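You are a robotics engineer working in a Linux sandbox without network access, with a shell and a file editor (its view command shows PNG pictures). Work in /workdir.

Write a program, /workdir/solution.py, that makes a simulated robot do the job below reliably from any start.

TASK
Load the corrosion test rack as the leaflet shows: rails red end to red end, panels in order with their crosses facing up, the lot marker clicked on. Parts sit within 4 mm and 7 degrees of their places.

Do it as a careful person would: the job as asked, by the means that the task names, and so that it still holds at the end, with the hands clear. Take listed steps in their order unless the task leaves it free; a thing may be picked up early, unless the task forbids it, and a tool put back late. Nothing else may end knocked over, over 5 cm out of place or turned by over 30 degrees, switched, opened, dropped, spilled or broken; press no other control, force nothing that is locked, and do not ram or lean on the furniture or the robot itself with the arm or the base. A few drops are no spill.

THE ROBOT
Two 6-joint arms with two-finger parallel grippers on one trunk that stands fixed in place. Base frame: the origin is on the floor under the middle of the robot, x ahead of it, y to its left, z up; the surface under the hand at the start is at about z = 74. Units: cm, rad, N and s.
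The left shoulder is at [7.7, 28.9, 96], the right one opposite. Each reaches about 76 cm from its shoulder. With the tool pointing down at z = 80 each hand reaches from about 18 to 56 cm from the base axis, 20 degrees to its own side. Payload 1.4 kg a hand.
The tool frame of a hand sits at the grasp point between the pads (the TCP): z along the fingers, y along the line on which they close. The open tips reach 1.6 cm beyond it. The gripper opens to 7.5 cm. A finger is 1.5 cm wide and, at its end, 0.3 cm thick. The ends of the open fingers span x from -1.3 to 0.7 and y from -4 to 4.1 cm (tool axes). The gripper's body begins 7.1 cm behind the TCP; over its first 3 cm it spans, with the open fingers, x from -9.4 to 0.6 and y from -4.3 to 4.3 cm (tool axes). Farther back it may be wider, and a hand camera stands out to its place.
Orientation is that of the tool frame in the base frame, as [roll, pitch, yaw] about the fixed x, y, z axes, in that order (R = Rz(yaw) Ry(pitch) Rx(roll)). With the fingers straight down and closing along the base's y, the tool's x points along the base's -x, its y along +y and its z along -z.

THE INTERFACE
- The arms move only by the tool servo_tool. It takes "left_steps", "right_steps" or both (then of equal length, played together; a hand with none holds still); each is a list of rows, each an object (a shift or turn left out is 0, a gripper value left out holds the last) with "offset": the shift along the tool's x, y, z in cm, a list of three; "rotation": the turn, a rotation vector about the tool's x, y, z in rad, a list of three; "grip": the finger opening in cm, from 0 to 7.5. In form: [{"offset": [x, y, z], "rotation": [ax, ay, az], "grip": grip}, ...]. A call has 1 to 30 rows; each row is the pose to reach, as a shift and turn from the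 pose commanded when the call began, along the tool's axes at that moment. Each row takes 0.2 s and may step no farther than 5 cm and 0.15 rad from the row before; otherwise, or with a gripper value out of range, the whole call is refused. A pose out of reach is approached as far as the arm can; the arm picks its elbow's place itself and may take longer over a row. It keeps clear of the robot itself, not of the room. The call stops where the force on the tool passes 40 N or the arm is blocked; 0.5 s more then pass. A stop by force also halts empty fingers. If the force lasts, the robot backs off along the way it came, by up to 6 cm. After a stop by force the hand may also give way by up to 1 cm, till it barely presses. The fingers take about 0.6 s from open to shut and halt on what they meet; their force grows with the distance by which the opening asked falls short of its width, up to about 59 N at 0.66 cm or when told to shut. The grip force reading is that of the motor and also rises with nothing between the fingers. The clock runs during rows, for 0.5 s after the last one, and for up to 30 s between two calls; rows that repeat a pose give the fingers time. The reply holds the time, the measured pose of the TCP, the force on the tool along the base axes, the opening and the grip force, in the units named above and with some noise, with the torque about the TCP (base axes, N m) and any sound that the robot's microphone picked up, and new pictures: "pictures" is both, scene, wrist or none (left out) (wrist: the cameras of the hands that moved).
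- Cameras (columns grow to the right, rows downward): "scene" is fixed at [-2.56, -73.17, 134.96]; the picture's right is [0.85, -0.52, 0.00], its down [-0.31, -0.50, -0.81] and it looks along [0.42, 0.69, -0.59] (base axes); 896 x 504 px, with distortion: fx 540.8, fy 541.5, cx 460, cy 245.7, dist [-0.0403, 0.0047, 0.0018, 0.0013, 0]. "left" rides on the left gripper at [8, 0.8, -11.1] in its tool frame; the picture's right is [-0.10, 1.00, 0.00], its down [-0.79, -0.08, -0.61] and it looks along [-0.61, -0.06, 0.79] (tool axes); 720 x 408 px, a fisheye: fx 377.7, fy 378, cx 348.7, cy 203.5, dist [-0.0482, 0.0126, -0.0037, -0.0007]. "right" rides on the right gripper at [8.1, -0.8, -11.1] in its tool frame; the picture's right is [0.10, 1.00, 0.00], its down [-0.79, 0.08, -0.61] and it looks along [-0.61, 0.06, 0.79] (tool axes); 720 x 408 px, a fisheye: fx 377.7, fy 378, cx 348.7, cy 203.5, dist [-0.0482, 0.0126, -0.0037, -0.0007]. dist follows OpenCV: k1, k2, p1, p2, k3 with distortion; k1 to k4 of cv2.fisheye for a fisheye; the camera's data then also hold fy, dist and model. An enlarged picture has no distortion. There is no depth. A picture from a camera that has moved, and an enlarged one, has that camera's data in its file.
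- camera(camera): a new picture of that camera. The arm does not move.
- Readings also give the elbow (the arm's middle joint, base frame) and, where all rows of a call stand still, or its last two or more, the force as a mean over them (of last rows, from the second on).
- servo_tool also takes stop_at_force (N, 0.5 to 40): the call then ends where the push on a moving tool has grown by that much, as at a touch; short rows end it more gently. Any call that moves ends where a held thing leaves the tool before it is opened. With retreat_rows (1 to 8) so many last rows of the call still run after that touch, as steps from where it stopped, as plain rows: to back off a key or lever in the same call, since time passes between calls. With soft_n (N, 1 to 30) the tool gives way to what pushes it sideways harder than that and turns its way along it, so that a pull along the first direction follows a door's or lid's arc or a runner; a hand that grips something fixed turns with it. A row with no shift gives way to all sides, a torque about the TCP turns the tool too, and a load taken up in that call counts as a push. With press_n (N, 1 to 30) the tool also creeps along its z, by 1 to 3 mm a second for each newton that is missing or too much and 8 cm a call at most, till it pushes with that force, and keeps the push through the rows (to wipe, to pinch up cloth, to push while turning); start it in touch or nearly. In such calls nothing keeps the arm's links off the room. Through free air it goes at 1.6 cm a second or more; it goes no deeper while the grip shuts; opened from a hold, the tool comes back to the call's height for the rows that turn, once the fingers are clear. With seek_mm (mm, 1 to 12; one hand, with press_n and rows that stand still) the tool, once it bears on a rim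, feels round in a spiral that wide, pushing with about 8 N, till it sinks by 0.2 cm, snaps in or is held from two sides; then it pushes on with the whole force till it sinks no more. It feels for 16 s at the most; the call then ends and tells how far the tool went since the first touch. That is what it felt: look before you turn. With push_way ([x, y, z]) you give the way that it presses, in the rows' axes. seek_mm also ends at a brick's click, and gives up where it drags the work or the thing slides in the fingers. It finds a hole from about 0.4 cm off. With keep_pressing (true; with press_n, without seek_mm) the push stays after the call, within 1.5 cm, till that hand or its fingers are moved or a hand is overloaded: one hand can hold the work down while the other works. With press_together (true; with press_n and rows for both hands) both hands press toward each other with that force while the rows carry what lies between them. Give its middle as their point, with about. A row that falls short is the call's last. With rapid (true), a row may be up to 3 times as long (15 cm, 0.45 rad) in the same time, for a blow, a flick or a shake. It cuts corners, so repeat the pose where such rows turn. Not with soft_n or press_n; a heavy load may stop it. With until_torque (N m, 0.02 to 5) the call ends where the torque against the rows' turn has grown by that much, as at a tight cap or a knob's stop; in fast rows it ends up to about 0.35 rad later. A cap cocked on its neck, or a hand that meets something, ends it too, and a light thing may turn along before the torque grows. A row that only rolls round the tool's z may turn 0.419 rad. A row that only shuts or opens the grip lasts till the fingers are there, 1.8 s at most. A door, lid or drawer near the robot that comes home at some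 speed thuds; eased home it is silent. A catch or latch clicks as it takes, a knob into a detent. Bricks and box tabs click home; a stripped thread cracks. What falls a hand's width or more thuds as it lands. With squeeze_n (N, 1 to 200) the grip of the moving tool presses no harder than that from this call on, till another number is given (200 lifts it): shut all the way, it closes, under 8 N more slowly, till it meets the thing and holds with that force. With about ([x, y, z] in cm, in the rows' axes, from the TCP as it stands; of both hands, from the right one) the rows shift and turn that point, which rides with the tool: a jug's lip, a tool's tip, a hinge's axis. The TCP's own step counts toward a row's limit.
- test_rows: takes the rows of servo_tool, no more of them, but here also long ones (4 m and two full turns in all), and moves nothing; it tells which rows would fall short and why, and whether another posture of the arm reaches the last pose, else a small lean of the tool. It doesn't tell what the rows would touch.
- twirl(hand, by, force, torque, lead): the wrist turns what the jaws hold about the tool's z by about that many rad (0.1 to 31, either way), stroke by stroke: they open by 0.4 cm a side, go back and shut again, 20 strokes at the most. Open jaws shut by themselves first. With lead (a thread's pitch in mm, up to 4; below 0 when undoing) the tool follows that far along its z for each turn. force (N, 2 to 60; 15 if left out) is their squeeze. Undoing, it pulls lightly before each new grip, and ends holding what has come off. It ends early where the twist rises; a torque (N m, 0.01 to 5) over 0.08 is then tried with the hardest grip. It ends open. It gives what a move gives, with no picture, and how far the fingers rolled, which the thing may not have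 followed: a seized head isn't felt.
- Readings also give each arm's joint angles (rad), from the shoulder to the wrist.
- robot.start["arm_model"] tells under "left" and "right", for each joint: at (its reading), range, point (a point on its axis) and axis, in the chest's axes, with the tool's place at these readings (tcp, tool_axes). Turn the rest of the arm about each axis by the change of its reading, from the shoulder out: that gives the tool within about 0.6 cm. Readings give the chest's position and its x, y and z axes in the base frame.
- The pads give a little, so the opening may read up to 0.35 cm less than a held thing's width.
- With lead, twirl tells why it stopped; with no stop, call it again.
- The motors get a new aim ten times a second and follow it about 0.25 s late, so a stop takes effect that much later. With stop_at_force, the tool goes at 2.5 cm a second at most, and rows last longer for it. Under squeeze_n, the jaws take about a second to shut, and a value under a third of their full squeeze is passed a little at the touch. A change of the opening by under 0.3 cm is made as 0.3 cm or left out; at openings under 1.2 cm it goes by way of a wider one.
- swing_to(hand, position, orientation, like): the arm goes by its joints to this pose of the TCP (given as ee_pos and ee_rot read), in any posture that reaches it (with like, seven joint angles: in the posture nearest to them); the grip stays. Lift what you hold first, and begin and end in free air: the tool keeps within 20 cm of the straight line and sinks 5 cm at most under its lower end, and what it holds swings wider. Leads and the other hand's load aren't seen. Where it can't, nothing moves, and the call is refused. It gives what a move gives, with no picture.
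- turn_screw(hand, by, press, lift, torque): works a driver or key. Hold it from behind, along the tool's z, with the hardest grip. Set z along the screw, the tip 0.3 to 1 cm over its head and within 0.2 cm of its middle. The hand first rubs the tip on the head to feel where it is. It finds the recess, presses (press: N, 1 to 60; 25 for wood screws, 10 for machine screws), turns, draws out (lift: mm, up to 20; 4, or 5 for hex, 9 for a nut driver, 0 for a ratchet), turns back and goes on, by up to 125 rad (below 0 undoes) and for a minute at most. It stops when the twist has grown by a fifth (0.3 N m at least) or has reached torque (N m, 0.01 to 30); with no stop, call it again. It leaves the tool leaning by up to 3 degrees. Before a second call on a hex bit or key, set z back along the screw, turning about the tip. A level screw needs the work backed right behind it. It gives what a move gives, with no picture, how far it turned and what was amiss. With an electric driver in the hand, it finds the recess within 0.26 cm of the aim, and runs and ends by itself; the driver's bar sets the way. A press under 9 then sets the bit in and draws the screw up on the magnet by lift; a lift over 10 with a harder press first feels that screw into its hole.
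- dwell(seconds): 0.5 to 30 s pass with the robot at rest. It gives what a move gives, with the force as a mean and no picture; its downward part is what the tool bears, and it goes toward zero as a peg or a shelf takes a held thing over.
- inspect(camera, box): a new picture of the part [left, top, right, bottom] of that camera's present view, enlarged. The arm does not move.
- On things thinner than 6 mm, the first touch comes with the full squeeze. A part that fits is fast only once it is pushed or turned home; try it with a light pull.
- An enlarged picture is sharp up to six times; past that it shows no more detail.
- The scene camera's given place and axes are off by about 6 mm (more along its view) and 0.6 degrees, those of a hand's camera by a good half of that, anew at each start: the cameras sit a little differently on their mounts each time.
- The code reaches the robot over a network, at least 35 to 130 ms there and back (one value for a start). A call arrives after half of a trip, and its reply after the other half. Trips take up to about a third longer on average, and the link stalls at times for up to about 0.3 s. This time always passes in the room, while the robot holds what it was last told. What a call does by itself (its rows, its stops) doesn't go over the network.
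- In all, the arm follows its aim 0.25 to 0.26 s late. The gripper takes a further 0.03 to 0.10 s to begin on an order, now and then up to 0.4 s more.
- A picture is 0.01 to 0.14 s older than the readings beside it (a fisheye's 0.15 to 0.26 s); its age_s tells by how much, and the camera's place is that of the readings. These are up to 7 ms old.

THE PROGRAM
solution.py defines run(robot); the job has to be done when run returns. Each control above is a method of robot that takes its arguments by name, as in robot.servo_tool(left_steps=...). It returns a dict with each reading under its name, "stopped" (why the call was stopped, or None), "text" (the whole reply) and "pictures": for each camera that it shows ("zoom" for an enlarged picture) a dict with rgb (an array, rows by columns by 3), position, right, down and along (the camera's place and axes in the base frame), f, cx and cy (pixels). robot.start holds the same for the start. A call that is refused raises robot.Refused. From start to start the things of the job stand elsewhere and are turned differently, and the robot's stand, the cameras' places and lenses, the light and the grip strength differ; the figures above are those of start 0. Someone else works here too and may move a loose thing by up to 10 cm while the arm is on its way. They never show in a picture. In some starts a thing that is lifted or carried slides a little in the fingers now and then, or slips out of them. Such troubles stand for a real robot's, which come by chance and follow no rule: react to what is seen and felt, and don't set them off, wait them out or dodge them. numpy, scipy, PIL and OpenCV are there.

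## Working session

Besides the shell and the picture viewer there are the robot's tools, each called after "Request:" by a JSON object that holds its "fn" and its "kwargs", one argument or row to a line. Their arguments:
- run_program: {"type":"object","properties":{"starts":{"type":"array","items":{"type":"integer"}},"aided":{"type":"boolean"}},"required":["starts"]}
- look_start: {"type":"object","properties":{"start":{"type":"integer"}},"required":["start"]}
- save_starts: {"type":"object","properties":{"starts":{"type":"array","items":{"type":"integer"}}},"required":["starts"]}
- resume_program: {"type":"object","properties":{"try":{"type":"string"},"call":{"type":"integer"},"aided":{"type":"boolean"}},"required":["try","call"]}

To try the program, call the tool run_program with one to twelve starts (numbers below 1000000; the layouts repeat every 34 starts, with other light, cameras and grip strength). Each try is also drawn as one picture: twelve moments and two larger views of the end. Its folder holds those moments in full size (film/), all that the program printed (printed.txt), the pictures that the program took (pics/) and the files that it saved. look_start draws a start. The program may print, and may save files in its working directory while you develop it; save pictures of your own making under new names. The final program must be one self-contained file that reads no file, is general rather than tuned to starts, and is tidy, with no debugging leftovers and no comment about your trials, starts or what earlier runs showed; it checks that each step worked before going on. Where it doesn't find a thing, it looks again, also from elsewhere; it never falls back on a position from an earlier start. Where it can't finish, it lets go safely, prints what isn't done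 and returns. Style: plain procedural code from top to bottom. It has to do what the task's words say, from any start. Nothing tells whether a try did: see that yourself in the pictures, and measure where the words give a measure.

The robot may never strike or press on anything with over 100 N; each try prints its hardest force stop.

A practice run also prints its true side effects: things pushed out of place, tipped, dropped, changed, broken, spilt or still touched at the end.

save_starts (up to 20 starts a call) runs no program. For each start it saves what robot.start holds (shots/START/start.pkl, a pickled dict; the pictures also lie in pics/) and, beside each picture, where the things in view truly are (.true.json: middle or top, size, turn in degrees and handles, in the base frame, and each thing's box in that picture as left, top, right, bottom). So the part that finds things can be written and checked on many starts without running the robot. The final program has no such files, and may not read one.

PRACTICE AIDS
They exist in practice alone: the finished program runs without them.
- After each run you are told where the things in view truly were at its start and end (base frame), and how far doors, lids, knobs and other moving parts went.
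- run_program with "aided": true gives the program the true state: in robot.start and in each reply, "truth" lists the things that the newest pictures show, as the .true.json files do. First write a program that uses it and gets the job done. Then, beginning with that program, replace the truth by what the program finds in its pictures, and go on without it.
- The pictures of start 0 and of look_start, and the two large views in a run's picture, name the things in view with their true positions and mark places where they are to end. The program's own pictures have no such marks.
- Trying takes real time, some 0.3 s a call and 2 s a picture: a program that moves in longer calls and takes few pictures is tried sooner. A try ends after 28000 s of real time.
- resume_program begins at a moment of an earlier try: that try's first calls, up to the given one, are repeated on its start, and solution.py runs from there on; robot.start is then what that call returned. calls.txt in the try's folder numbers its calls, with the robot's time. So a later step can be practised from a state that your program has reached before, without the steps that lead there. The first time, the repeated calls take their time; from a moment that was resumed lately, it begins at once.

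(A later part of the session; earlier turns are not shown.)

```bash
cd /workdir; cat src/75_look.py src/80_job.py
```

```text
# ---------------------------------------------------------------- looking

LOOKOUTS = [(x, y, 3) for x, y in ((0, -22), (0, 22), (0, 0), (-14, -35), (-14, 35), (14, -25), (14, 25), (-16, 0))]  # on the board


def new_view(camera, picture=None):
    """A view, with the pose that its camera is expected to have."""
    picture = picture or STATE['robot'].camera(camera=camera)['pictures'][camera]
    if camera == 'scene':
        return make_view(camera, picture, STATE['scene']['pose'] if 'scene' in STATE else given_pose(picture))
    return make_view(camera, picture, tool_pose(camera) @ ARMS[camera]['mount'])


def calibrate(hand):
    """Finds how the camera truly sits on a hand, from where it shows the fingers."""
    doubt = doubt_of(0.25, 0.003)
    for opening in (2.5, 7.5):
        set_grip(hand, opening, 3)
        view = new_view(hand)
        fingers = [body for body in view['robot'] if body['name'] == hand + ' fingers']
        motion, found, _, left = fit([view], fingers, view['pose'][:3, 3], doubt)
        if found[0] > 0.4:
            ARMS[hand]['mount'], doubt = inv(motion @ tool_pose(hand)) @ view['pose'], 2 * left
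        log('mount', hand, opening, found, ARMS[hand]['mount'][:3, 3])  #DBG
    ARMS[hand]['order'] = ARMS[hand]['read']
    return dict(view, pose=tool_pose(hand) @ ARMS[hand]['mount'])


def locate(view):
    """Corrects a view by the things that stand still; a hand's view so tells where that hand truly is."""
    camera = view['camera']
    if camera == 'scene':
        doubt, pivot = doubt_of(0.05, 0.001) if STATE['scene']['located'] else doubt_of(0.8, 0.012), None
    else:
        doubt, pivot = reading_doubt(camera), tool_pose(camera)[:3, 3]
    for still, widening in ((None, 1), ([THINGS['board']], 2), (None, 9)):
        trial = dict(view, robot=[dict(body) for body in view['robot']])
        match = align_camera(trial, widening * doubt, pivot, still)
        log(' locate', camera, match, change_of(tool_pose(camera), trial['pose'] @ inv(ARMS[camera]['mount'])) * [1, 1, 1, 57, 57, 57] if camera in ARMS else '')  #DBG
        if match > 0.5:
            view.update(trial, located=True)
            if camera == 'scene':
                STATE['scene'] = view
            else:
                learn_error(camera, view['pose'] @ inv(ARMS[camera]['mount']))
            return True
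    return False


def look(camera):
    view = new_view(camera)
    locate(view)
    snap('look', view)  #DBG
    return view


def close_up(view, point, radius):
    """An enlarged view of a point, from a camera that has not moved since the given view; none if it is out of sight."""
    pixel = project(view, point[None])[0]
    if not inside(view, pixel, 10):
        return []
    half = np.clip(radius * view['focal'][0] / norm(point - view['pose'][:3, 3]), 55, 190)
    pixel = np.clip(pixel, half + 1, view['size'] - half - 1)
    picture = STATE['robot'].inspect(camera=view['camera'], box=[int(v) for v in (*pixel - half, *pixel + half)])['pictures']['zoom']
    zoom = make_view(view['camera'], picture, view['pose'] @ inv(view['given']) @ given_pose(picture))
    trial = dict(zoom, camera=None)
    match = align_camera(trial, doubt_of(0.12, 0.001), point)
    log(' zoom', view['camera'], match, (trial['pose'] @ inv(zoom['pose']) @ frame(point))[:3, 3] - point)  #DBG
    zoom.update(pose=trial['pose'] if match > 0.5 else zoom['pose'], located=match > 0.5 or view['located'])
    snap('zoom', zoom)  #DBG
    return [zoom]


def believe(views, thing, narrow, wide, margin=0.07):
    """Takes on the better of two fits, each given as a share of edges, a count of points and a pose.

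    Tells whether the thing is there, or None where the views show too little of it."""
    edges, points, pose = narrow
    if wide[0] > edges + margin and wide[1] > 40:
        shown = sum(len(visible_edges(view, [dict(thing, pose=wide[2])])[0]) for view in views)
        before = sum(len(visible_edges(view, [thing])[0]) for view in views)
        if (wide[0] - 0.3) * min(shown / max(before, 1), 1) > edges - 0.3 + margin:
            edges, points, pose = wide
    colours, count = paint_share(views, dict(thing, pose=pose))
    log('  match', thing['name'], 'edges', narrow[0], wide[0], points, 'colours', colours, count, change_of(thing['pose'], pose) * [1, 1, 1, 57, 57, 57])  #DBG
    if edges > 0.6 or (edges > 0.48 and (colours > 0.3 or count < 20)):
        thing['pose'] = pose
        return True
    return False if points > 40 else None


def spread_of(thing, doubt):
    """How far a part's corners may be off within a doubt."""
    return np.sqrt(np.trace(doubt[:3, :3]) + np.trace(doubt[3:, 3:]) * {'marker': 0.2, 'panel': 4}.get(thing['kind'], 3) ** 2)


def examine(name, views):
    """Refines the pose of a thing at rest, and tells whether it is still about there."""
    thing, fits = THINGS[name], []
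    flat = name == 'base' and base_is_steady()
    for shift, tilt in ((0.12, 0.003), (0.5, 0.003 if flat else 0.03)):
        trial = dict(thing)
        match = adjust(views, trial, shift, shift / {'marker': 1.5, 'panel': 4}.get(thing['kind'], 10), tilt)
        fits.append((*match, level(trial['pose']) if flat else trial['pose']))
    there = believe(views, thing, *fits)
    carry_along()
    return there


def notice_changes(view):
    """Checks that a view does not show bare ground where a loose thing should be."""
    for name, thing in list(THINGS.items()):
        if view['located'] and name not in ('board', 'leaflet') and not thing['hand'] and not thing['seated']:
            pixels, seen = showing(view, thing, *spots_of(thing)[:2])
            bare = sample(painted(view, 'wood') | painted(view, 'table') & (name != 'blue'), pixels[seen])
            if bare.sum() > max(15, 0.6 * len(bare)) and examine(name, [view]) is False:
                lose(name)


def between_pads(hold, grasp):
    """The nearest hold that the pads allow: a part can only slide and swing between them."""
    slip = hold @ grasp
    return frame(slip[:3, 3] * (1, 0, 1), turn_of(slip) * Y) @ inv(grasp)


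def check_hold(name, views):
    """Refines how a part sits in the fingers, and tells whether it is there.

    The less the views pin it down, the better a far slide has to match before it is believed."""
    thing, fits = THINGS[name], []
    tool = tool_pose(thing['hand'])
    start = dict(thing, pose=tool @ between_pads(thing['hold'], thing['grasp']))
    for slide, swing in ((0.06, 0.01), (0.2, 0.05), (0.5, 0.15)):
        doubt = doubt_of(np.array([slide, 0.03, slide]), np.array([0.005, swing, 0.005]), tool)
        motion, found, counts, left = fit(views, [start], apply(tool, [(0, 0, 1)])[0], doubt)
        fits.append((found[0] * min(1, counts[0] / 15), counts[0], motion @ start['pose']))
    margin = np.interp(spread_of(thing, left), (0.1, 0.18, 0.24), (0.02, 0.07, 0.25))
    there = believe(views, thing, fits[0], fits[2] if fits[2][0] > fits[1][0] + 0.03 else fits[1], margin)
    thing['hold'] = inv(tool) @ thing['pose']
    log('  hold', name, change_of(np.eye(4), thing['hold'] @ thing['grasp']) * [1, 1, 1, 57, 57, 57], 'spread', spread_of(thing, left), len(views))  #DBG
    accuracy(name)  #DBG
    return there


def park(hand):
    """Takes an arm out of the way, to its side or behind, whichever hides less from the scene camera."""
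    side, eye = SIDE[hand], STATE['scene']['pose'][:3, 3]
    goals = frame([(20, 55 * side, 98), (-7, 53 * side, 99)], np.outer([1.0, 2.1], side * Z)) @ frame(turn=np.pi * Y)
    rays = unit(apply(THINGS['board']['pose'], [(x, y, 3) for x in range(-18, 19, 6) for y in range(-36, 37, 6)]) - eye)
    centres, radii = arm_balls(hand, solve(hand, goals)[0], hand_balls(2))
    hidden = (norm(np.cross(centres[:, :, None] - eye, rays), axis=-1) < radii[:, None] + 3).any(1).mean(1)
    goal = goals[np.argmin(hidden + [0, 0.03])]
    if apart(tool_pose(hand), goal)[0] > 4:
        travel(hand, goal)


def look_at(point, facing=Z):
    """A view of a point from a free hand, if one can get there."""
    for hand in sorted(HANDS, key=lambda hand: norm(arm_axis(hand) - point)):
        if not load_of(hand):
            if not load_of(OTHER[hand]) and norm(tool_pose(OTHER[hand])[:3, 3] - point) < 35:
                park(OTHER[hand])
            if any(try_travel(hand, goal) for goal in vantages(hand, point, facing)[:12:3]):
                return [look(hand)]
    return []


def side_views(thing):
    """An enlarged view of a part, from a free hand that faces it. Of a held marker it also shows what lies below."""
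    facing = tool_pose(thing['hand'])[:3, 1] if thing['hand'] and thing['kind'] != 'panel' else thing['pose'][:3, 0]
    point = middle_of(thing) - 2.5 * Z * bool(thing['hand'] and thing['kind'] == 'marker')
    size = np.ptp(thing['shape']['points'], axis=0).max() / 2 + 6
    return [zoom for view in look_at(point, facing) if view['located'] for zoom in close_up(view, middle_of(thing) - 2 * Z, size)]


def missing():
    return [name for name in ('base',) + RAILS + ('marker',) + PANELS if name not in THINGS]


def spot_missing(views):
    """Enters the missing things that the views show. One that was lost is first looked for where it was."""
    views, lost = [view for view in views if view['located']], STATE['lost']
    if not views:
        return
    if lost.get('name') in missing() and not lost['hand'] and (lost['seated'] or lost['kind'] == 'base'):
        THINGS[lost['name']] = lost
        if not examine(lost['name'], views):
            del THINGS[lost['name']]
        carry_along()
    spot_in_holders(views)
    for name in missing():
        spot(name, views, [lost['pose']] if lost.get('name') == name and not lost['hand'] else [])
    carry_along()


def search():
    """Looks for the things that are missing, from ever more places."""
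    places = list(apply(THINGS['board']['pose'], LOOKOUTS))
    if STATE['lost']:
        near = middle_of(STATE['lost']) * (1, 1, 0) + places[0] * Z
        places = [near] + sorted(places, key=lambda place: norm(place - near))
    for hand in HANDS:
        park(hand)
    scene = look('scene')
    for place in places:
        if missing():
            log('search', missing(), place)  #DBG
            spot_missing(close_up(scene, place, 18) + look_at(place) + [scene])
    STATE['last seen'] = []
    if missing():
        raise Stuck('cannot find: ' + ', '.join(missing()))


def make_sure_of(name, visits):
    """Looks more closely until it is plain which way round a panel or the marker lies."""
    thing = THINGS[name]
    for visit in range(visits + 1):
        if not thing['sure'] and thing['kind'] in ('panel', 'marker'):
            views = side_views(thing) if visit else close_up(STATE['scene'], middle_of(thing), 5)
            if views and (check_hold(name, views) if thing['hand'] else examine(name, views)):
                read_marks(views, thing)


def survey(robot):
    """Gets to know the arms and finds the board, the leaflet and the parts."""
    STATE.update(robot=robot, setbacks=0, lost={})
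    for hand in HANDS:
        ARMS[hand] = dict(normal=np.eye(22), sum=np.zeros(22), model=np.zeros(22), fix=np.eye(4), rest=np.zeros(6))
    note(robot.start)
    for hand, arm in ARMS.items():
        arm['mount'] = inv(arm['read']) @ given_pose(robot.start['pictures'][hand])
    views = [new_view('scene', robot.start['pictures']['scene'])] + [calibrate(hand) for hand in HANDS]
    others = [(28, 32, 103), (22, 48, 103), (32, 14, 105)]
    while not spot_board(views):
        if not others:
            raise Stuck('cannot find the board')
        x, y, z = others.pop(0)
        for hand in HANDS:
            travel(hand, frame((x, y * SIDE[hand], z), (np.pi - 0.25) * Y))
        views = [new_view(camera) for camera in ('scene',) + HANDS]
    STATE['scene'] = views[0]
    views = [view for view in views if locate(view)]
    spot_leaflet(views)
    for hand in HANDS:
        park(hand)
    views = [view for view in views if view['fisheye']] + [look('scene')]
    views += [zoom for place in apply(THINGS['board']['pose'], LOOKOUTS[:3]) for zoom in close_up(views[-1], place, 18)]
    spot_missing(views)
    for name in ORDER:
        if name in THINGS:
            read_marks(views, THINGS[name])
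            make_sure_of(name, 0)


# ---------------------------------------------------------------- handling the parts

ENTRY = {'rail': RACK_TOP - RACK_FLOOR, 'panel': 1.72, 'marker': 1.0}  # how deep a part goes in
CAUGHT = 0.68  # a part that stops this far above its seat has not gone in
MAX_SETBACKS = 7  # for each part


def raised(pose, height):
    return shifted(pose, height * way_out(pose))


def carry_to(name, pose, step=1.5, **options):
    return move_line(THINGS[name]['hand'], pose @ inv(THINGS[name]['hold']), step, **options)


def close_on(hand, name, grasp, width):
    """Shuts the fingers on a thing, which lines up with their pads."""
    thing = THINGS[name]
    hold = between_pads(inv(tool_pose(hand)) @ thing['pose'], grasp)
    log('closing', name, change_of(np.eye(4), inv(tool_pose(hand)) @ thing['pose'] @ grasp) * [1, 1, 1, 57, 57, 57])  #DBG
    set_grip(hand, 0, 6)
    if is_empty(hand, width) or ARMS[hand]['opening'] > width + 0.25:
        set_grip(hand, wide_opening(width), 4)
        if thing['hand']:
            raise Stuck('the fingers missed the ' + name)
        lose(name, 'the fingers missed the %s')
    thing.update(hand=hand, width=width, seated=False, grasp=grasp, hold=hold)
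    carry_along()


def let_go(hand, way):
    name = load_of(hand)
    set_grip(hand, release_opening(THINGS[name]['width']), 4)
    THINGS[name]['hand'] = None
    for height in (2.5, HOVER - 2.5):
        move_line(hand, shifted(tool_pose(hand), height * way), 0.8)


def pick(name, hand, grasp, lean, width):
    thing = THINGS[name]
    planned = thing['pose']
    lowest = -0.12 if thing['kind'] == 'panel' and abs(planned[2, 0]) > 0.9 else 0

    def tool_at(height):
        return shifted(thing['pose'] @ lean @ grasp, height * way_out(planned))

    set_grip(hand, wide_opening(width))
    travel(hand, tool_at(HOVER))
    for stage in range(3):
        view = look(hand)
        there = examine(name, [view])
        if stage < 2 and there is False:
            lose(name)
        if stage == 0:
            notice_changes(view)
            read_marks([view], thing)
        distance, angle = apart(planned, thing['pose'])
        if distance > 1 or angle > 0.25:
            raise Stuck('the %s lies otherwise than thought' % name)
        if stage == 0:
            move_line(hand, tool_at(2.5), 0.7, share=0.4)
        elif stage == 1 and not feel_along(hand, [tool_at(0)]):
            raise Stuck('the hand met something above the ' + name)
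    if apart(tool_pose(hand), tool_at(lowest))[0] > 0.11:
        move_line(hand, tool_at(lowest))
    close_on(hand, name, lean @ grasp if np.allclose(lean[2, 2], 1) else grasp, width)
    move_line(hand, shifted(tool_pose(hand), (2 if name == 'base' else HOVER) * way_out(planned)), 0.6)
    check_hold(name, [look(hand)])


def rail_way(seat, hold, hand):
    """A rail has little play along its length: one end goes in first and slides up to the wall, then the other follows."""
    ways = []
    for end in (1, -1):
        corner = frame((10 * end, 0, 0.6))
        tilted = [frame((x * end, 0, z)) @ corner @ frame(turn=tilt * end * Y) @ inv(corner) for x, z, tilt in
                  ((-0.3, 2.25, 0.06), (-0.3, 1.25, 0.06), (0.27, 1.25, 0.06), (0.25, 1.25, 0), (0.2, 1.0, 0), (0.03, 0.7, 0), (0, -0.05, 0))]
        ways.append(np.array(tilted))
    return max(ways, key=lambda way: solve(hand, seat @ way @ inv(hold))[1].min())


def find_peg(hand, goal):
    """Where the marker has come down on the rim of its peg, tries it at places round about until it slides on.

    A slanting hand slips forward as it bears on something, so the places lie a little behind."""
    marker, behind = THINGS['marker'], -0.1 * tool_pose(hand)[:3, 2] * (1, 1, 0)
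    for k in range(10):
        if (inv(goal) @ marker['pose'])[2, 3] > CAUGHT:
            place = shifted(goal, behind + 0.08 * np.sqrt(k) * (np.cos(2.4 * k) * X + np.sin(2.4 * k) * Y))
            log('peck', k, (inv(goal) @ marker['pose'])[:3, 3], (inv(goal) @ place)[:3, 3])  #DBG
            for height, share in ((1.1, 0), (0.7, 0.4), (0.3, 0.4)):
                carry_to('marker', raised(place, ENTRY['marker'] + height), 0.5, share=share)
            feel_along(hand, [place @ inv(marker['hold'])], 0.35)


def insert(name, hand, goal, final):
    """Lines a held part up over a place on the base, by eye, and lowers it in by feel."""
    thing = THINGS[name]
    kind, seat, planned = thing['kind'], inv(THINGS['base']['pose']) @ goal, goal @ inv(thing['hold'])
    way = rail_way(goal, thing['hold'], hand) if kind == 'rail' else frame(np.outer([ENTRY[kind] + 0.4, -0.05], Z))
    edge = thing['shape']['points'][thing['shape']['points'][:, 2] < thing['shape']['points'][:, 2].min() + 0.01]

    def target(offset=np.eye(4)):
        return THINGS['base']['pose'] @ seat @ offset

    travel(hand, raised(goal, HOVER) @ inv(thing['hold']))
    for stage in range(6):
        views = [look(hand)]
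        if stage == 1:
            views += side_views(thing) or close_up(STATE['scene'], middle_of(thing) - 2 * Z, 11)
        check_hold(name, views)
        if examine('base', views) is False:
            lose('base')
        park(OTHER[hand])
        if stage == 0:
            notice_changes(views[0])
        distance, angle = apart(planned, target() @ inv(thing['hold']))
        if distance > 0.8 or angle > 0.1:
            raise Stuck('the %s or the base has shifted' % name)
        miss = inv(target(way[0])) @ thing['pose']
        error = norm((apply(miss, edge) - edge)[:, :2], axis=1).max()
        log('stage', stage, miss[:3, 3], turn_of(miss) * 57, 'error', error)  #DBG
        if stage >= 2 and error < 0.07 + 0.02 * (stage - 2):
            break
        for height in (1.2,) if stage == 0 else (0.7, 0.35, 0):
            carry_to(name, raised(target(way[0]), height), 0.7, share=0.4)
    STATE['clicked'] = STATE['clicked'] and name != 'marker'
    feel_along(hand, [target(offset) @ inv(thing['hold']) for offset in way[1:]])
    if name == 'marker':
        find_peg(hand, target())
    views = [look(hand)]
    check_hold(name, views)
    examine('base', views)
    miss = inv(target()) @ thing['pose']
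    log('inserted', miss[:3, 3], turn_of(miss) * 57)  #DBG
    if miss[2, 3] > CAUGHT:
        carry_to(name, raised(thing['pose'], 3), 0.5)
        raise Stuck('the %s did not go in' % name)
    sag = frame(turn=-SAG * Y * (kind == 'panel') * np.sign(seat[0, 0]))
    thing.update(seated=final, seat=seat @ sag, pose=target(sag))
    let_go(hand, way_out(goal))
    if final and not check_seat(name, [look(hand)] + close_up(STATE['scene'], middle_of(thing), 11)):
        check_seat(name, side_views(thing))


def check_seat(name, views):
    """Checks that a part sits in its place; if not, it counts as loose again. Tells whether the views showed it well."""
    thing, fits = THINGS[name], []
    if not views:
        return False
    examine('base', views)
    for shift, turn in ((0.12, 0.01 if name in RAILS else 0.03), (0.5, 0.04 if name in RAILS else 0.12)):
        motion, found, counts, left = fit(views, [thing], middle_of(thing), doubt_of(shift, turn))
        fits.append((found[0] * min(1, counts[0] / 15), counts[0], motion @ thing['pose']))
    seen = dict(thing)
    there = believe(views, seen, *fits)
    lean = norm(np.cross(seen['pose'][:3, 2], thing['pose'][:3, 2]))
    log('seat check', name, there, middle_of(seen) - middle_of(thing), lean * 57, 'spread', spread_of(thing, left), len(views))  #DBG
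    if there is False:
        lose(name)
    miss, plain = (middle_of(seen) - middle_of(thing)) @ THINGS['base']['pose'][:3, :3], there and spread_of(thing, left) < 0.15
    if name in PANELS:  # a panel has play across the rack
        miss[1] += thing['seat'][1, 3]
        thing['seat'][1, 3] = miss[1] if plain else thing['seat'][1, 3]
    if norm(miss) > 0.38 or lean > 0.08:
        thing.update(seated=False, pose=seen['pose'])
        raise Stuck('the %s does not sit right' % name)
    return plain


def click_marker():
    """Pushes the marker home with shut fingertips, a little harder each time, until it is heard to click."""
    marker = THINGS['marker']
    pushes = np.array([from_axes(Y, np.sin(t) * X - np.cos(t) * Z, (1.3 + 0.3 * np.abs(np.sin(t))) * Z) @ frame(-TIP * Z)
                       for t in np.radians(np.arange(-45, 46, 15))])
    poses = THINGS['base']['pose'] @ seats_of('marker')
    costs = np.array([reach_costs(hand, 'marker', poses, pushes, np.zeros(len(pushes)), float) for hand in HANDS])
    costs += 4 * pushes[:, 0, 2] ** 2 + RANDOM.uniform(0, 0.02 + 0.2 * STATE['setbacks'], costs.shape)
    if not np.isfinite(costs.min()):
        raise Stuck('no hand can press on the marker')
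    side, turn, tilt = np.unravel_index(costs.argmin(), costs.shape)
    hand, push = HANDS[side], inv(marker['pose']) @ poses[turn] @ pushes[tilt]
    log('STEP press', hand, tilt, costs.min())  #DBG
    park(OTHER[hand])
    set_grip(hand, 0, 4)
    travel(hand, shifted(marker['pose'] @ push, 4 * Z))
    for height in (1.0, 0.3):
        check_seat('marker', [look(hand)])
        move_line(hand, shifted(marker['pose'] @ push, height * Z), 0.5, share=0.4)
    resting = ARMS[hand]['force'][2]
    for step in [0.6] + [0.3] * 15:
        drift = (tool_pose(hand) - marker['pose'] @ push)[:3, 3] * (1, 1, 0)
        stopped = follow(hand, line(ARMS[hand]['order'], shifted(ARMS[hand]['order'], -0.5 * drift - step * Z), 0.15), 0)['stopped']
        if STATE['clicked'] or stopped or ARMS[hand]['force'][2] - resting > 35:
            break
    move_line(hand, shifted(marker['pose'] @ push, 0.5 * Z), 0.3, share=0)
    move_line(hand, shifted(marker['pose'] @ push, HOVER * Z), 0.8)
    check_seat('marker', [look(hand)])
    if not STATE['clicked']:
        raise Stuck('the marker did not click')


def set_down(name, hand, goal):
    thing = THINGS[name]
    travel(hand, raised(goal, HOVER if name != 'base' else 2) @ inv(thing['hold']))
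    for height in (1.0, -0.05):
        view = look(hand)
        check_hold(name, [view])
        notice_changes(view)
        carry_to(name, raised(goal, height), 0.4, share=0.3 * (height > 0))
    let_go(hand, Z)
    thing['pose'] = goal
    if examine(name, [look(hand)]) is False:
        lose(name)


def put_down(hand):
    """Lowers a part, as it is held, on to a free spot of the board and lets it go."""
    name = load_of(hand)
    thing, spots = THINGS[name], apply(THINGS['board']['pose'], RANDOM.uniform((-13, -32, 0), (13, 32, 0), (600, 3)))
    poses = frame(turn=RANDOM.uniform(-np.pi, np.pi, (600, 1)) * Z) @ thing['pose']
    corners = apply(poses, thing['shape']['points'])
    poses = shifted(poses, spots + (0.1 - corners[..., 2].min(1, keepdims=True)) * Z - corners.mean(1) * (1, 1, 0))
    poses = poses[clear_on_board(name, poses, 1.5)]
    if len(poses):
        costs = reach_costs(hand, name, poses, inv(thing['hold'])[None], np.array([thing['width']]), release_opening)[:, 0]
        if np.isfinite(costs.min()):
            goal = poses[(costs + 0.02 * apart(poses, thing['pose'])[0]).argmin()]
            travel(hand, raised(goal, HOVER) @ inv(thing['hold']))
            look(hand)
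    feel_along(hand, [shifted(tool_pose(hand), (BOARD_Z - apply(thing['pose'], thing['shape']['points'])[:, 2].min()) * Z)])
    let_go(hand, Z)


def hand_over(name, giver, meeting, grasp, width):
    thing, taker = THINGS[name], OTHER[giver]
    travel(giver, meeting @ inv(thing['hold']))
    check_hold(name, [look(giver)])
    set_grip(taker, wide_opening(width))
    travel(taker, thing['pose'] @ grasp @ frame(-HOVER * Z))
    for back in (2.5, 0, 0):
        view = new_view(taker)
        held = [thing] + [body for body in view['robot'] if body['name'] == giver + ' fingers']
        match = align_camera(view, 2 * reading_doubt(taker), tool_pose(taker)[:3, 3], held)
        log(' meet', match, change_of(tool_pose(taker), view['pose'] @ inv(ARMS[taker]['mount'])) * [1, 1, 1, 57, 57, 57])  #DBG
        snap('meet', view)  #DBG
        if match > 0.3:
            learn_error(taker, view['pose'] @ inv(ARMS[taker]['mount']), 0)
        if not feel_along(taker, [thing['pose'] @ grasp @ frame(-back * Z)]):
            raise Stuck('the hands met too early')
    old_width = thing['width']
    close_on(taker, name, grasp, width)
    set_grip(giver, wide_opening(old_width), 4)
    move_line(giver, tool_pose(giver) @ frame(-HOVER * Z), 0.8)
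    park(giver)
    check_hold(name, [look(taker)])


# ---------------------------------------------------------------- the job

def is_done(name):
    return is_seated(name) and (name != 'marker' or STATE['clicked'])


def most_urgent(name):
    """The thing to be handled next, and the poses to bring it to.

    Before the first rail goes in, the base has to stand firm and the marker must not teeter on the edge of the board."""
    held, marker = load_of('left') or load_of('right'), THINGS['marker']['pose'][:3, 3]
    preparing = not held and name == ORDER[0] and STATE['setbacks'] < 3
    if name != 'marker' and (held == 'marker' or preparing and inset([marker])[0] < 0.4 and marker[2] > BOARD_Z + 0.5):
        return 'marker', free_rests('marker', 60)
    if held == 'base' or preparing and not base_is_steady() and len(steady_poses()):
        return 'base', steady_poses()
    return held or name, THINGS['base']['pose'] @ seats_of(held or name)


def take_step(due):
    """Does the next step towards having a part in its seat."""
    if missing():
        search()
    if THINGS[due]['seated']:
        return click_marker()
    name, goals = most_urgent(due)
    make_sure_of(name, 3)
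    step = plan(name, goals)
    if step is None:
        if THINGS[name]['hand']:
            put_down(THINGS[name]['hand'])
        lose(name, 'there is no way to bring the %s to its place')
    log('STEP', name, step['do'], step['hand'], step['cost'], step.get('width'), step['grasp'][:3, 2:].T.ravel() if 'grasp' in step else '')  #DBG
    park(OTHER[step['hand']])
    if step['do'] == 'pick':
        pick(name, step['hand'], step['grasp'], step['lean'], step['width'])
    elif step['do'] == 'hand over':
        hand_over(name, step['hand'], step['goal'], step['grasp'], step['width'])
    elif name in PANELS or (name == due and step['do'] == 'place'):
        insert(name, step['hand'], step['goal'], step['do'] == 'place')
    else:
        set_down(name, step['hand'], step['goal'])


def back_off():
    """After a setback: hands that are close to something rise clear."""
    for hand in HANDS:
        if free_space(hand, solve(hand, tool_pose(hand))[0][None])[0] < 1.5:
            move_line(hand, shifted(tool_pose(hand), 4 * Z), 0.7, stop_at_force=25)


def check_rack():
    """With the hands clear, looks whether every part is still in its place."""
    for hand in HANDS:
        park(hand)
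    views = close_up(look('scene'), middle_of(THINGS['base']) + 3 * Z, 15)
    for name in ORDER:
        check_seat(name, views)


def load_rack():
    """Works through the parts in their order; after a setback it backs off, looks and plans anew."""
    setbacks, setback = dict.fromkeys(ORDER + (None,), 0), None
    while True:
        name = next((name for name in ORDER if not is_done(name)), None)
        STATE['setbacks'] = setbacks[name]
        try:
            if setback:
                back_off()
            setback = None
            if name is None:
                return check_rack()
            take_step(name)
        except Stuck as reason:
            log('SETBACK', reason)  #DBG
            print('setback', name, reason)  #DBG
            setback = reason
            setbacks[name] += 1
            if setbacks[name] > MAX_SETBACKS:
                raise


def withdraw():
    """Puts down what is held and takes the hands clear."""
    for hand in HANDS:
        try:
            if load_of(hand):
                put_down(hand)
            back_off()
            park(hand)
        except Stuck as reason:
            print('The %s hand is not back at its side: %s.' % (hand, reason))


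def run(robot):
    try:
        survey(robot)
        report()  #DBG
        load_rack()
    except Stuck as reason:
        print('Stopped: %s. Not done: %s.' % (reason, ', '.join(name for name in ORDER if not is_done(name)) or 'the last check'))
        if 'scene' in STATE:
            withdraw()
    report()  #DBG
```

```bash
cd /workdir; sed -n 490,530p runs/023_start85/log.txt | cut -c1-260
```

```text
 297.6 STEP copper place right 0.18 None 
 304.0   servo right 26 F [ 1.8  1.5 -0.2] op 0.23 lag [-0.01 -0.19 -0.38  0.25  0.19  0.46]
 304.0  locate right 0.8 [ 0.05 -0.1  -0.07 -0.2   0.04 -0.13]
 304.0  snap 58 look right cpu 46.36 wall 590.78
 304.0   match copper edges 0.74 0.83 73 colours 0.7 46 [-0.    0.   -0.01  0.01 -0.02  0.  ]
 304.0   hold copper [-0.18  0.01 -0.06 -0.02 -0.58  0.05] spread 0.4 1
 304.0   ACC copper [ 0.07 -0.01  0.12] tool [-0.11 -0.05 -0.06] baseerr [-0.73  0.6   0.  ]
 304.0   match base edges 0.76 0.76 574 colours 1.0 12 [-0.02 -0.    0.    0.    0.   -0.05]
 304.0 stage 0 [0.09 0.03 2.85] [-0.07  0.12  0.44] error 0.11
 305.8   servo right 3 F [ 0.5  3.1 -0.8] op 0.23 lag [-0.11 -0.04 -0.24  0.11  0.21  0.29]
 305.8  locate right 0.79 [-0.11  0.18  0.05  0.09 -0.07  0.23]
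 305.8  snap 59 look right cpu 46.79 wall 595.37
 312.9   servo left 28 F [ 0.4 -1.   1.4] op 7.49 lag [-0.28 -0.12 -0.09 -0.07  0.17  0.03]
 314.8   servo left 6 F [-0.9  1.6 -1. ] op 7.49 lag [-0.27 -0.08 -0.03  0.06  0.4  -0.14]
 314.8  locate left 0.72 [ 0.06  0.22 -0.09  0.2  -0.23  0.85]
 314.8  snap 60 look left cpu 47.57 wall 611.74
 314.8  zoom left 0.7 [ 0.04 -0.06 -0.18]
 314.8  snap 61 zoom left cpu 47.91 wall 613.39
 314.8   match copper edges 0.71 0.8 157 colours 0.93 109 [-0.22 -0.07 -0.16 -0.09  0.47 -0.19]
 314.8   hold copper [ 0.05  0.02  0.02  0.06 -0.07  0.02] spread 0.06 2
 314.8   ACC copper [-0.03 -0.02 -0.04] tool [ 0.05 -0.    0.02] baseerr [-0.75  0.6   0.  ]
 314.8   match base edges 0.69 0.69 1478 colours 0.97 59 [-0.   -0.01  0.    0.    0.   -0.02]
 318.4   servo left 28 F [-1.8  0.2 -0.6] op 7.49 lag [   7.72  -35.54   -3.12   37.87  -48.9  -120.24] TEXT left hand out of reach, approached as far as the arm can: row 6 (row 6: the arm would meet the other arm; short by 1.6 cm and 0.087 rad)
 319.2   servo left 6 F [-0.7  0.7 -1. ] op 7.49 lag [  13.25  -38.38   -3.92   46.78  -56.48 -136.68] TEXT left hand out of reach, approached as far as the arm can: row 1 (row 1: the arm would meet the other arm; short by 2.0 cm and 0.122 rad)
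 319.2 SETBACK the left hand stopped on its way: None
 321.5   servo right 6 F [ 0.  -0.9 -2. ] op 0.23 lag [ 0.01  0.03 -0.14  0.01  0.    0.05]
 321.5 STEP copper place right 0.18 None 
 322.5   servo left 4 F [-0.4  0.7  1.9] op 7.49 lag [  13.66  -38.69   -2.79   45.23  -54.52 -132.32] TEXT left hand out of reach, approached as far as the arm can: row 2 (row 2: the arm would meet the other arm; short by 1.5 cm and 0.105 rad)
 322.5 SETBACK the left hand stopped on its way: None
 322.5 STEP copper place right 0.18 None 
 323.2   servo left 4 F [-1.4 -0.2  0. ] op 7.49 lag [  13.68  -38.66   -2.78   45.27  -54.45 -132.23] TEXT left hand out of reach, approached as far as the arm can: row 1 (row 1: the arm would meet the other arm; short by 1.4 cm and 0.087 rad)
 323.2 SETBACK the left hand stopped on its way: None
 323.2 STEP copper place right 0.18 None 
 324.0   servo left 4 F [-1.   0.1  0.5] op 7.49 lag [  13.68  -38.66   -2.78   45.27  -54.45 -132.23] TEXT left hand out of reach, approached as far as the arm can: row 1 (row 1: the arm would meet the other arm; short by 1.4 cm and 0.087 rad)
 324.0 SETBACK the left hand stopped on its way: None
 324.0 STEP copper place right 0.18 None 
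 324.8   servo left 4 F [-0.7  0.3 -0.1] op 7.49 lag [  13.68  -38.66   -2.78   45.27  -54.45 -132.23] TEXT left hand out of reach, approached as far as the arm can: row 1 (row 1: the arm would meet the other arm; short by 1.4 cm and 0.087 rad)
 324.8 SETBACK the left hand stopped on its way: None
 324.8 STEP copper place right 0.18 None 
 325.6   servo left 4 F [-0.4 -0.1  0.1] op 7.49 lag [  13.68  -38.66   -2.78   45.27  -54.45 -132.23] TEXT left hand out of reach, approached as far as the arm can: row 1 (row 1: the arm would meet the other arm; short by 1.4 cm and 0.087 rad)
 325.6 SETBACK the left hand stopped on its way: None
```

```bash
cd /workdir; cat dev/ld.py; cat dev/dbg.py; cat dev/rs.py; grep -n "" runs/023_start85/calls.txt | awk -F: '$1>=1' | grep -n "31[0-9]\.[0-9]" | cut -c1-300 | head -12; ls runs/023_start85 | head -20
```

```text
exec(open('/workdir/dev/lib.py').read())
def load_snap(run,n):
    d=pickle.load(open(glob.glob(f'/workdir/runs/{run}*/s{n:03d}.pkl')[0],'rb'))
    ARMS.clear();ARMS.update(d['arms']);THINGS.clear();STATE['setbacks']=0
    for k,t in d['things'].items():THINGS[k]=dict(t,shape=shape(t['kind']))
    v=d['view'];v['rgb']=cv2.imdecode(d['png'],1);v.update(smooth=cv2.GaussianBlur(v['rgb'].astype(np.float32),(0,0),.7),maps={},robot=robot_bodies())
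    return v
import pickle as _pk, time as _tm
np.set_printoptions(precision=2, suppress=True, linewidth=200)
_LOG = {}
def log(*a, reply=None):
    if 'f' not in _LOG: _LOG['f'] = open('log.txt', 'a'); _LOG['n'] = 0
    if reply is not None:
        _LOG['t'] = reply.get('time', _LOG.get('t', 0))
        extra = [l for l in reply.get('text', '').split('\n') if l.split(':')[0].replace('left_', '').replace('right_', '') not in ('time', 'ee_pos', 'ee_rot', 'wrist_force', 'wrist_torque', 'opening', 'gripper_force', 'joint angles', 'elbow', 'chest position', 'chest axes', 'mean force', '') and 'joints allow' not in l]
        if extra: a = a + ('TEXT', ' | '.join(extra)[:400])
    print('%6.1f' % _LOG.get('t', 0), *[round(float(x), 2) if isinstance(x, (float, np.floating)) else x for x in a], file=_LOG['f'], flush=True)
def snap(tag, view):
    _LOG['n'] = _LOG.get('n', 0) + 1
    im = view['rgb'][:, :, ::-1].copy()
    st = RANDOM.bit_generator.state
    for movers, col in (([t for t in THINGS.values() if not t['hand']], (0, 255, 0)), ([t for t in THINGS.values() if t['hand']], (255, 0, 255))):
        if movers:
            for u in project(view, visible_edges(view, movers)[0]): cv2.circle(im, (int(u[0] * 16 + .5), int(u[1] * 16 + .5)), 8, col, -1, cv2.LINE_AA, 4)
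    cv2.imwrite('s%03d.jpg' % _LOG['n'], im)
    strip = lambda d: {k: v for k, v in d.items() if k not in ('shape', 'smooth', 'maps', 'colours', 'robot', 'rgb')}
    _pk.dump(dict(arms=ARMS, state={k: (strip(v) if k == 'scene' else v) for k, v in STATE.items() if k != 'robot'}, things={n: strip(t) for n, t in THINGS.items()}, view=strip(view), png=cv2.imencode('.png', view['rgb'])[1]), open('s%03d.pkl' % _LOG['n'], 'wb'))
    log(' snap', _LOG['n'], tag, view['camera'], 'cpu', _tm.process_time(), 'wall', _tm.time() - _LOG.setdefault('w', _tm.time()))
def report():
    for n, t in THINGS.items(): log('THING', n, middle_of(t), turn_of(t['pose']) * 57.3, t['sure'], t['votes'])
def accuracy(name):
    T = _LOG.get('truth')
    if not T or 'base' not in THINGS or name == 'base': return
    t = THINGS[name]
    mid = lambda t: apply(t['pose'], [(t['shape']['points'].min(0) + t['shape']['points'].max(0)) / 2])[0]
    key = 'rail' if name in RAILS else name + ' ' if name in PANELS else name
    c = [np.array(x['centre']) for x in T if key in x['name'] and 'plug' not in x['name'] and 'lead' not in x['name']]
    b = [np.array(x['centre']) for x in T if 'rack base' in x['name']]
    if c and b:
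        c = min(c, key=lambda p: norm(p - mid(t)))
        err = (mid(t) - mid(THINGS['base']) - 0.05 * Z) - (c - b[0])
        log('  ACC', name, err, 'tool', err @ tool_pose(t['hand'])[:3, :3], 'baseerr', mid(THINGS['base']) - b[0])
class _Robot:
    def __init__(self, r): self._r = r; self.start = r.start; self.Refused = r.Refused
    def __getattr__(self, k):
        def call(**a):
            r = getattr(self._r, k)(**a)
            if k == 'camera' and r.get('truth'): _LOG['truth'] = r['truth']['things'] if isinstance(r['truth'], dict) else r['truth']
            return r
        return call
_run = run
def run(robot):
    import resource
    try: _run(_Robot(robot))
    finally: log('RSS', resource.getrusage(resource.RUSAGE_SELF).ru_maxrss // 1024, 'cpu', _tm.process_time())
def restore(robot, run, n):
    import glob
    d = _pk.load(open(glob.glob(f'/workdir/runs/{run}*/s{n:03d}.pkl')[0], 'rb'))
    ARMS.clear(); ARMS.update(d['arms']); THINGS.clear(); STATE.update(d.get('state', {})); STATE.update(robot=robot, setbacks=0)
    for k, t in d['things'].items(): THINGS[k] = dict(t, shape=shape(t['kind']))
201:201:201 312.9 s servo_tool
202:202:202 314.8 s servo_tool
203:203:203 314.9 s camera
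204:204:204 315.2 s inspect
205:205:205 318.4 s servo_tool
206:206:206 319.2 s servo_tool
calls.txt
film
film.png
log.txt
pics
printed.txt
s001.jpg
s001.pkl
s002.jpg
s002.pkl
s003.jpg
s003.pkl
s004.jpg
s004.pkl
s005.jpg
s005.pkl
s006.jpg
s006.pkl
s007.jpg
s007.pkl
```

```bash
cd /workdir; cat src/70_plan.py
```

```text
# ---------------------------------------------------------------- choosing grasps

HOVER = 5.5  # how far from a grasp or a seat the straight approach begins
TIP = FINGER[0][0]
HANDOVER_COST, REGRASP_COST = 4.0, 3.0


def grasp_rows(kind):
    """Grasps as: the point gripped, the closing line, the approach, how far the tips pass the point, width and cost."""
    def fan(point, closing, first, second, tilts, depth, width, cost):
        return [(point, sign * closing, np.cos(t) * first + np.sin(t) * second, depth, width, cost + 0.6 * t * t * (kind != 'marker'))
                for t in np.radians(tilts) for sign in (1, -1)]

    rows = []
    if kind == 'base':
        for x in (-4, 0, 4):
            rows += fan((x, 0, 2.5), Y, -Z, X, (-30, -15, 0, 15, 30), 0.75, 6.55, 0.1 * abs(x))
    if kind == 'rail':
        for x in -8.47 + 2.897 * np.arange(7):
            rows += fan((x, 0, 1.95), Y, -Z, X, range(-45, 46, 15), 0.75, 0.8, 0.008 * x * x)
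            for side in (1, -1):
                for tilt in range(-40, 41, 20):
                    rows += fan((x - 0.3, 0, 1.5), Z, side * Y, X, [tilt], 0.1 - 0.45 * np.tan(np.radians(abs(tilt))), 3.0, 0.5 + 0.015 * x * x)
    if kind == 'panel':
        for y in (-1.3, 0, 1.3):
            rows += fan((0, y, 6.4), X, -Z, Y, range(-60, 61, 15), 0.75, 0.3, 0.15 * abs(y))
            rows += fan((0, y, 1.1), X, Z, Y, (-45, 0, 45), 0.75, 0.3, 0.3)
        rows += fan((0, 0, 6.4), Y, -Z, X, range(-60, 61, 15), 0.75, 5.0, 0.7)
        for side in (1, -1):
            rows += fan((0, -1.4 * side, 2), X, side * Y, Z, (-30, 0, 30), 0.75, 0.3, 0.3)
            rows += fan((0, 0, 3.75), Y, side * X, Z, (0,), 0.05, 5.0, 1.2)
            for z, way in ((6.4, -Z), (1.1, Z)):
                for tilt in (0, 20, 28, 35, 42, 50):
                    rows += fan((0, 0, z), Y, side * X, way, [tilt], 0.05 - 0.6 * np.tan(np.radians(tilt)), 5.0, 1.2)
    if kind == 'marker':
        for depth in (0.35, 0.65):
            rows += fan((0, 0, 0.15), Y, -Z, X, [0, 15, 30, 38, 46, 54, 62, 75, 90, 105, 120, 130, 140, 150], depth, 1.8, 0.65 - depth)
        rows += fan((0, 0, 0), Z, X, Y, (-48, -40, -30, -15, 0, 15, 30, 40, 48), 0.3, 2.6, 0.5)
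    return rows


def grasps_of(kind):
    def make():
        rows = grasp_rows(kind)
        poses = [from_axes(closing, way, point + (depth - TIP) * way) for point, closing, way, depth, _, _ in rows]
        return np.array(poses), np.array([row[4] for row in rows]), np.array([row[5] for row in rows])
    return cached(('grasps', kind), make)


def wide_opening(width):
    return min(7.5, width + 1.8)


def release_opening(width):
    return min(7.5, max(width + 0.65, 1.2))


def way_out(pose):
    """The direction in which a thing leaves its place: along its slot, or straight up."""
    return np.where(pose[..., 2:3, 2] > 0.7, pose[..., :3, 2], Z)


def reach_costs(hand, name, poses, grasps, widths, opening):
    """For each pose of a thing and each grasp, the cost of the straight approach; infinite where it is not possible."""
    path = shifted((poses[:, None] @ grasps)[:, :, None], way_out(poses)[:, None, None] * np.array([[0], [2.5], [HOVER]]))
    joints, room = solve(hand, path)
    room, gaps, boxes = room.min(-1), np.full(room.shape[:2], -1.0), obstacles([name])
    near = (room > -0.06) & (path[:, :, 0, 2, 2] < 0)
    room[~near] = -1
    if near.any():
        room[near] = solve(hand, reading_for(hand, path[near]))[1].min(-1)
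    for width in set(widths):
        some = (room > 0.035) & (widths == width)
        if some.any():
            gaps[some] = in_parts(lambda part: arm_gaps(hand, part, hand_balls(opening(width)), boxes).min(-1), joints[some])
    return np.where(gaps > 0.02, 0.07 / np.maximum(room, 0.01) + 0.05 / (np.maximum(gaps, 0) + 0.08), np.inf)


def in_hand_view(points):
    """Whether points, given in the tool frame, show in the hand's camera beside the shut fingers."""
    angle = np.arctan2(8 - points[..., 0], points[..., 2] + 11.1)
    return (angle > 0.17) & ((angle < 0.5) | (np.abs(points[..., 1]) > 2))


def blind_costs(kind, grasps):
    """What it costs that a grasp hides from the camera the corners that go in first, and what lies below them."""
    corners = {'rail': [(-10, 0, 0), (10, 0, 0)], 'panel': [(0, -2.5, 0), (0, 2.5, 0), (0, 0, 0)]}.get(kind)
    return sum(0.75 * ~in_hand_view(apply(inv(grasps), corners - below * Z)).any(1) for below in (0, 3)) if corners else 0


def pick_leans(thing):
    """Ways in which a resting thing may give as the fingers shut on it, each with its cost."""
    upright, leans = abs(thing['pose'][2, 2]) > 0.7, np.array([[0], [-0.1], [0.1], [-0.2], [0.2]])
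    if thing['kind'] == 'rail':
        return frame(turn=leans * X) if upright else frame(1.5 * Z, leans / 2 * X) @ frame(-1.5 * Z), 7 * np.abs(leans[:, 0])
    if thing['kind'] == 'marker' and upright:
        return frame(turn=np.arange(8)[:, None] * np.pi / 4 * Z), np.zeros(8)
    if thing['kind'] == 'marker':
        leans = np.array([[0], [-0.2], [0.2], [-0.4], [0.4], [-0.65], [0.65]])
        return frame(turn=leans * X), 25 * leans[:, 0] ** 2
    return np.eye(4)[None], np.zeros(1)


def clear_on_board(name, poses, gap):
    """Which poses of a thing lie well on the board and clear of all that stands on it."""
    kind = kind_of(name)
    balls = part_balls(kind, np.eye(4))
    feet = [(x, y, 0) for x in (-11.43, 11.43) for y in (-2.42, 2.42)] if kind == 'base' else balls[:, :3]
    standing = [(pose, half) for pose, half in obstacles([name]) if pose[2, 3] + half[2] > BOARD_Z + 0.3]
    return (inset(apply(poses, feet)) > gap).all(1) & (box_gaps(apply(poses, balls[:, :3]), balls[:, 3], standing) > gap)


def free_rests(name, count):
    """Poses in which a part can be put down for a new grip: a panel in an empty slot, other parts on the board."""
    if name in PANELS:
        slots = [seat_pose(other) for other in PANELS[PANELS.index(name):] if not is_seated(other)]
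        return THINGS['base']['pose'] @ np.array([slot @ frame(turn=turn * Z) for slot in slots for turn in (0, np.pi)])
    turn, height = RESTS[kind_of(name)][0]
    tries = RANDOM.uniform((-15, -33, -np.pi), (12, 33, np.pi), (3000, 3))
    poses = THINGS['board']['pose'] @ frame(tries * (1, 1, 0), tries * Z) @ frame(height * Z, turn)
    near = np.minimum(*(norm(poses[:, :2, 3] - arm_axis(hand)[:2], axis=1) for hand in HANDS)) < 50
    return poses[near & clear_on_board(name, poses, 1.2 if name in RAILS else 2.5)][:count]


def seats_of(name):
    """The poses, in the frame of the base, in which a part is rightly placed."""
    if name in RAILS:
        taken = [(inv(THINGS['base']['pose']) @ THINGS[other]['pose'])[1, 3]
                 for other in RAILS if other != name and is_seated(other)]
        return np.array([seat_pose(name, side) for side in (1, -1) if not any(y * side > 0 for y in taken)])
    return seat_pose(name) @ frame(turn=np.arange(24 if name == 'marker' else 1)[:, None] * np.pi / 12 * Z)


def meeting_poses(kind):
    """Poses in which a part might be handed over."""
    def make():
        places = RANDOM.uniform((26, -14, 90), (46, 14, 104), (2500, 3))
        turns = Rotation.from_quat(RANDOM.normal(size=(2500, 4))).as_rotvec()
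        return frame(places, turns) @ frame(-shape(kind)['points'].mean(0))
    return cached(('meetings', kind), make)


def meeting_room(hand, kind, grasps):
    """For each grasp, the meeting poses that a hand reaches with room to spare."""
    tools = grasps @ frame([[[0, 0, 0]], [-HOVER * Z]])
    return in_parts(lambda poses: solve(hand, poses[:, None, None] @ tools)[1].min(1) > 0.15, meeting_poses(kind), 50).T.astype(np.float32)


def hand_gaps(grasps, widths, holder, holder_width):
    """The gap between the holding hand and another that comes in with each of the grasps."""
    held = hand_balls(release_opening(holder_width))
    gaps = np.zeros(len(grasps))
    for width in set(widths):
        balls = hand_balls(wide_opening(width))
        centres = apply(inv(holder) @ grasps[widths == width], balls[:, :3]).astype(np.float32)
        gaps[widths == width] = ball_gaps((centres, balls[:, 3]), (held[:, :3].astype(np.float32), held[:, 3]))
    return gaps


def handover_costs(giver, kind, holds, hold_widths):
    """For each hold of the giver and each grasp of the other hand, the cost of a handover."""
    grasps, widths, _ = grasps_of(kind)
    taker = cached(('room', kind, OTHER[giver]), lambda: meeting_room(OTHER[giver], kind, grasps))
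    chances = meeting_room(giver, kind, holds) @ taker.T
    gaps = np.array([hand_gaps(grasps, widths, hold, width) for hold, width in zip(holds, hold_widths)])
    return np.where((chances > 0) & (gaps > 0.6), HANDOVER_COST + 6 / (chances + 1) + 1 / np.maximum(gaps, 0.6), np.inf)


def meeting_for(giver, name, grasp, width):
    """The best pose of a held part for handing it to the other hand, or None."""
    thing, taker = THINGS[name], OTHER[giver]
    hold, poses = inv(thing['hold']), meeting_poses(thing['kind'])
    for noise in (0.15, 0.08):
        room = np.minimum.reduce([solve(hand, poses @ tool @ frame(-back * Z))[1]
                                  for hand, tool in ((giver, hold), (taker, grasp)) for back in (0, HOVER)])
        best = poses[np.argsort(-room)[:20]]
        poses = moved(np.repeat(best, 15, 0), RANDOM.normal(size=(300, 6)) * noise * [15, 15, 15, 1, 1, 1])
    worth = []
    for pose in best:
        (own_joints, own_room), (joints, room) = solve(giver, pose @ hold), solve(taker, pose @ grasp @ frame([[0, 0, 0], -HOVER * Z]))
        own, other = arm_balls(giver, own_joints, carried_balls(giver)), arm_balls(taker, joints, hand_balls(wide_opening(width)))
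        gap = min(arm_gaps(giver, own_joints, carried_balls(giver), obstacles()),
                  arm_gaps(taker, joints, hand_balls(wide_opening(width)), obstacles()).min(),
                  ball_gaps(other, (own[0][-9:], own[1][-9:])).min(),
                  min(ball_gaps(own, (centres[-9:], other[1][-9:])) for centres in other[0]))
        worth.append(min(own_room, room.min(), 0.1 * (gap - 1.5)))
    return best[np.argmax(worth)] if max(worth) > 0.07 else None


def plan(name, goals, thorough=False):
    """The next step that brings a thing nearer to one of the goal poses, or None.

    Works back from the goal: what each grasp of each hand still costs, with up to three changes of grip."""
    thing = THINGS[name]
    kind, holder = thing['kind'], thing['hand']
    grasps, widths, costs = grasps_of(kind)
    count = len(grasps)
    if not len(goals):
        return None
    if holder:
        grasps, widths, costs = np.concatenate([grasps, [inv(thing['hold'])]]), np.append(widths, thing['width']), np.append(costs, 0)
    placing = {hand: reach_costs(hand, name, goals, grasps, widths, release_opening) + blind_costs(kind, grasps) for hand in HANDS}
    left = {hand: placing[hand].min(0) for hand in HANDS}
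    if holder:
        first = {hand: np.where((np.arange(count + 1) == count) & (hand == holder), 0, np.inf)[None] for hand in HANDS}
        options = [(left[holder][-1], 'place', goals[placing[holder][:, -1].argmin()], None)]
    else:
        leans, lean_costs = pick_leans(thing)
        first = {hand: reach_costs(hand, name, thing['pose'] @ leans, grasps, widths, wide_opening) + lean_costs[:, None] + costs
                 for hand in HANDS}

    def cheapest():
        return np.inf if thorough else min((first[hand] + left[hand]).min() for hand in HANDS)

    rests, handing = None, None
    for changes in (1, 2, 3):
        if cheapest() < 2 + changes * REGRASP_COST or kind == 'base':
            break
        after = dict(left)
        if rests is None:
            rests = free_rests(name, 60)
            resting = {hand: reach_costs(hand, name, rests, grasps, widths, wide_opening) for hand in HANDS} if len(rests) else {}
        for hand in resting:
            onward = np.minimum(*((resting[next_hand] + costs + after[next_hand])[:, :count].min(1) for next_hand in HANDS))
            total = resting[hand] + onward[:, None] + REGRASP_COST + (kind == 'panel') * blind_costs(kind, grasps)
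            left[hand] = np.minimum(left[hand], total.min(0))
            if hand == holder:
                options.append((total[:, -1].min(), 'rest', rests[total[:, -1].argmin()], None))
        if kind != 'marker' and cheapest() > 2 + changes * HANDOVER_COST:
            if handing is None:
                handing = {hand: cached(('handing', kind, hand), lambda: handover_costs(hand, kind, grasps[:count], widths[:count]))
                           for hand in HANDS}
                if holder:
                    handing = {hand: np.vstack([handing[hand], handover_costs(hand, kind, grasps[-1:], widths[-1:])]) for hand in HANDS}
            for hand in HANDS:
                total = handing[hand] + (costs + after[OTHER[hand]])[:count]
                left[hand] = np.minimum(left[hand], total.min(1))
                if hand == holder:
                    options += [(total[-1, k], 'hand over', grasps[k], widths[k]) for k in np.argsort(total[-1])[:12 if thorough else 4]]
    if not holder:
        hand = min(HANDS, key=lambda hand: (first[hand] + left[hand]).min())
        total = first[hand] + left[hand] + RANDOM.uniform(0, 0.05 + 0.4 * STATE['setbacks'], first[hand].shape)
        lean, k = np.unravel_index(total.argmin(), total.shape)
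        if np.isfinite(total[lean, k]):
            return dict(do='pick', hand=hand, grasp=grasps[k], lean=leans[lean], width=widths[k], cost=total[lean, k])
    for cost, action, pose, width in sorted(options, key=lambda option: option[0]) if holder else []:
        if np.isfinite(cost) and action != 'hand over':
            return dict(do=action, hand=holder, goal=pose, cost=cost)
        meeting = meeting_for(holder, name, pose, width) if np.isfinite(cost) else None
        if meeting is not None:
            return dict(do=action, hand=holder, goal=meeting, grasp=pose, width=width, cost=cost)
    return plan(name, goals, True) if holder and not thorough else None


def level(pose):
    return frame((*pose[:2, 3], BOARD_Z), np.arctan2(pose[1, 0], pose[0, 0]) * Z)


def steady_poses():
    """The nearest poses in which the base stands with all its feet on the board."""
    changes = RANDOM.uniform(-1, 1, (4000, 6)) * RANDOM.uniform(0, 1, (4000, 1)) * (10, 10, 0, 0, 0, 0.4)
    changes = changes[np.argsort(norm(changes * (1, 1, 1, 1, 1, 8), axis=1))]
    poses = moved(np.tile(level(THINGS['base']['pose']), (4000, 1, 1)), changes)
    return poses[clear_on_board('base', poses, 0.5)][:5]


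def base_is_steady():
    feet = apply(THINGS['base']['pose'], [(x, y, 0) for x in (-11.5, 11.5) for y in (-2.5, 2.5)])
    return (np.abs(feet[:, 2] - ground(feet)) < 0.3).all() and THINGS['base']['pose'][2, 2] > 0.999


def vantages(hand, target, facing):
    """Tool poses from which the hand's camera has a clear view of a point, best along a given normal."""
    ways = unit(RANDOM.normal(size=(3000, 3)) * (1, 1, 0.4) + 1.2 * Z)
    distances = RANDOM.uniform(20, 45, 3000)
    sideways = unit(np.cross(ways, RANDOM.normal(size=(3000, 3))))
    cameras = frame(target + ways * distances[:, None])
    cameras[:, :3, :3] = np.stack([sideways, np.cross(sideways, ways), -ways], -1)
    tools = cameras @ frame(turn=-0.25 * X) @ inv(ARMS[hand]['mount'])
    joints, room = solve(hand, tools)
    costs = distances / 15 + 1.5 * (1 - np.abs(ways @ facing)) + 0.2 * np.abs(joints[:, 5]) + RANDOM.uniform(0, 0.3, 3000)
    fair = np.nonzero((room > 0.12) & (tools[:, 2, 3] > 88))[0]
    fair = fair[np.argsort(costs[fair])[:150]]
    if len(fair):
        bodies = list(THINGS.values()) + [body for body in robot_bodies() if body['camera'] != hand]
        fair = fair[(free_space(hand, joints[fair]) > 2.5) & (cast(target, ways[fair], bodies)[0] > distances[fair])]
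    return tools[fair]
```

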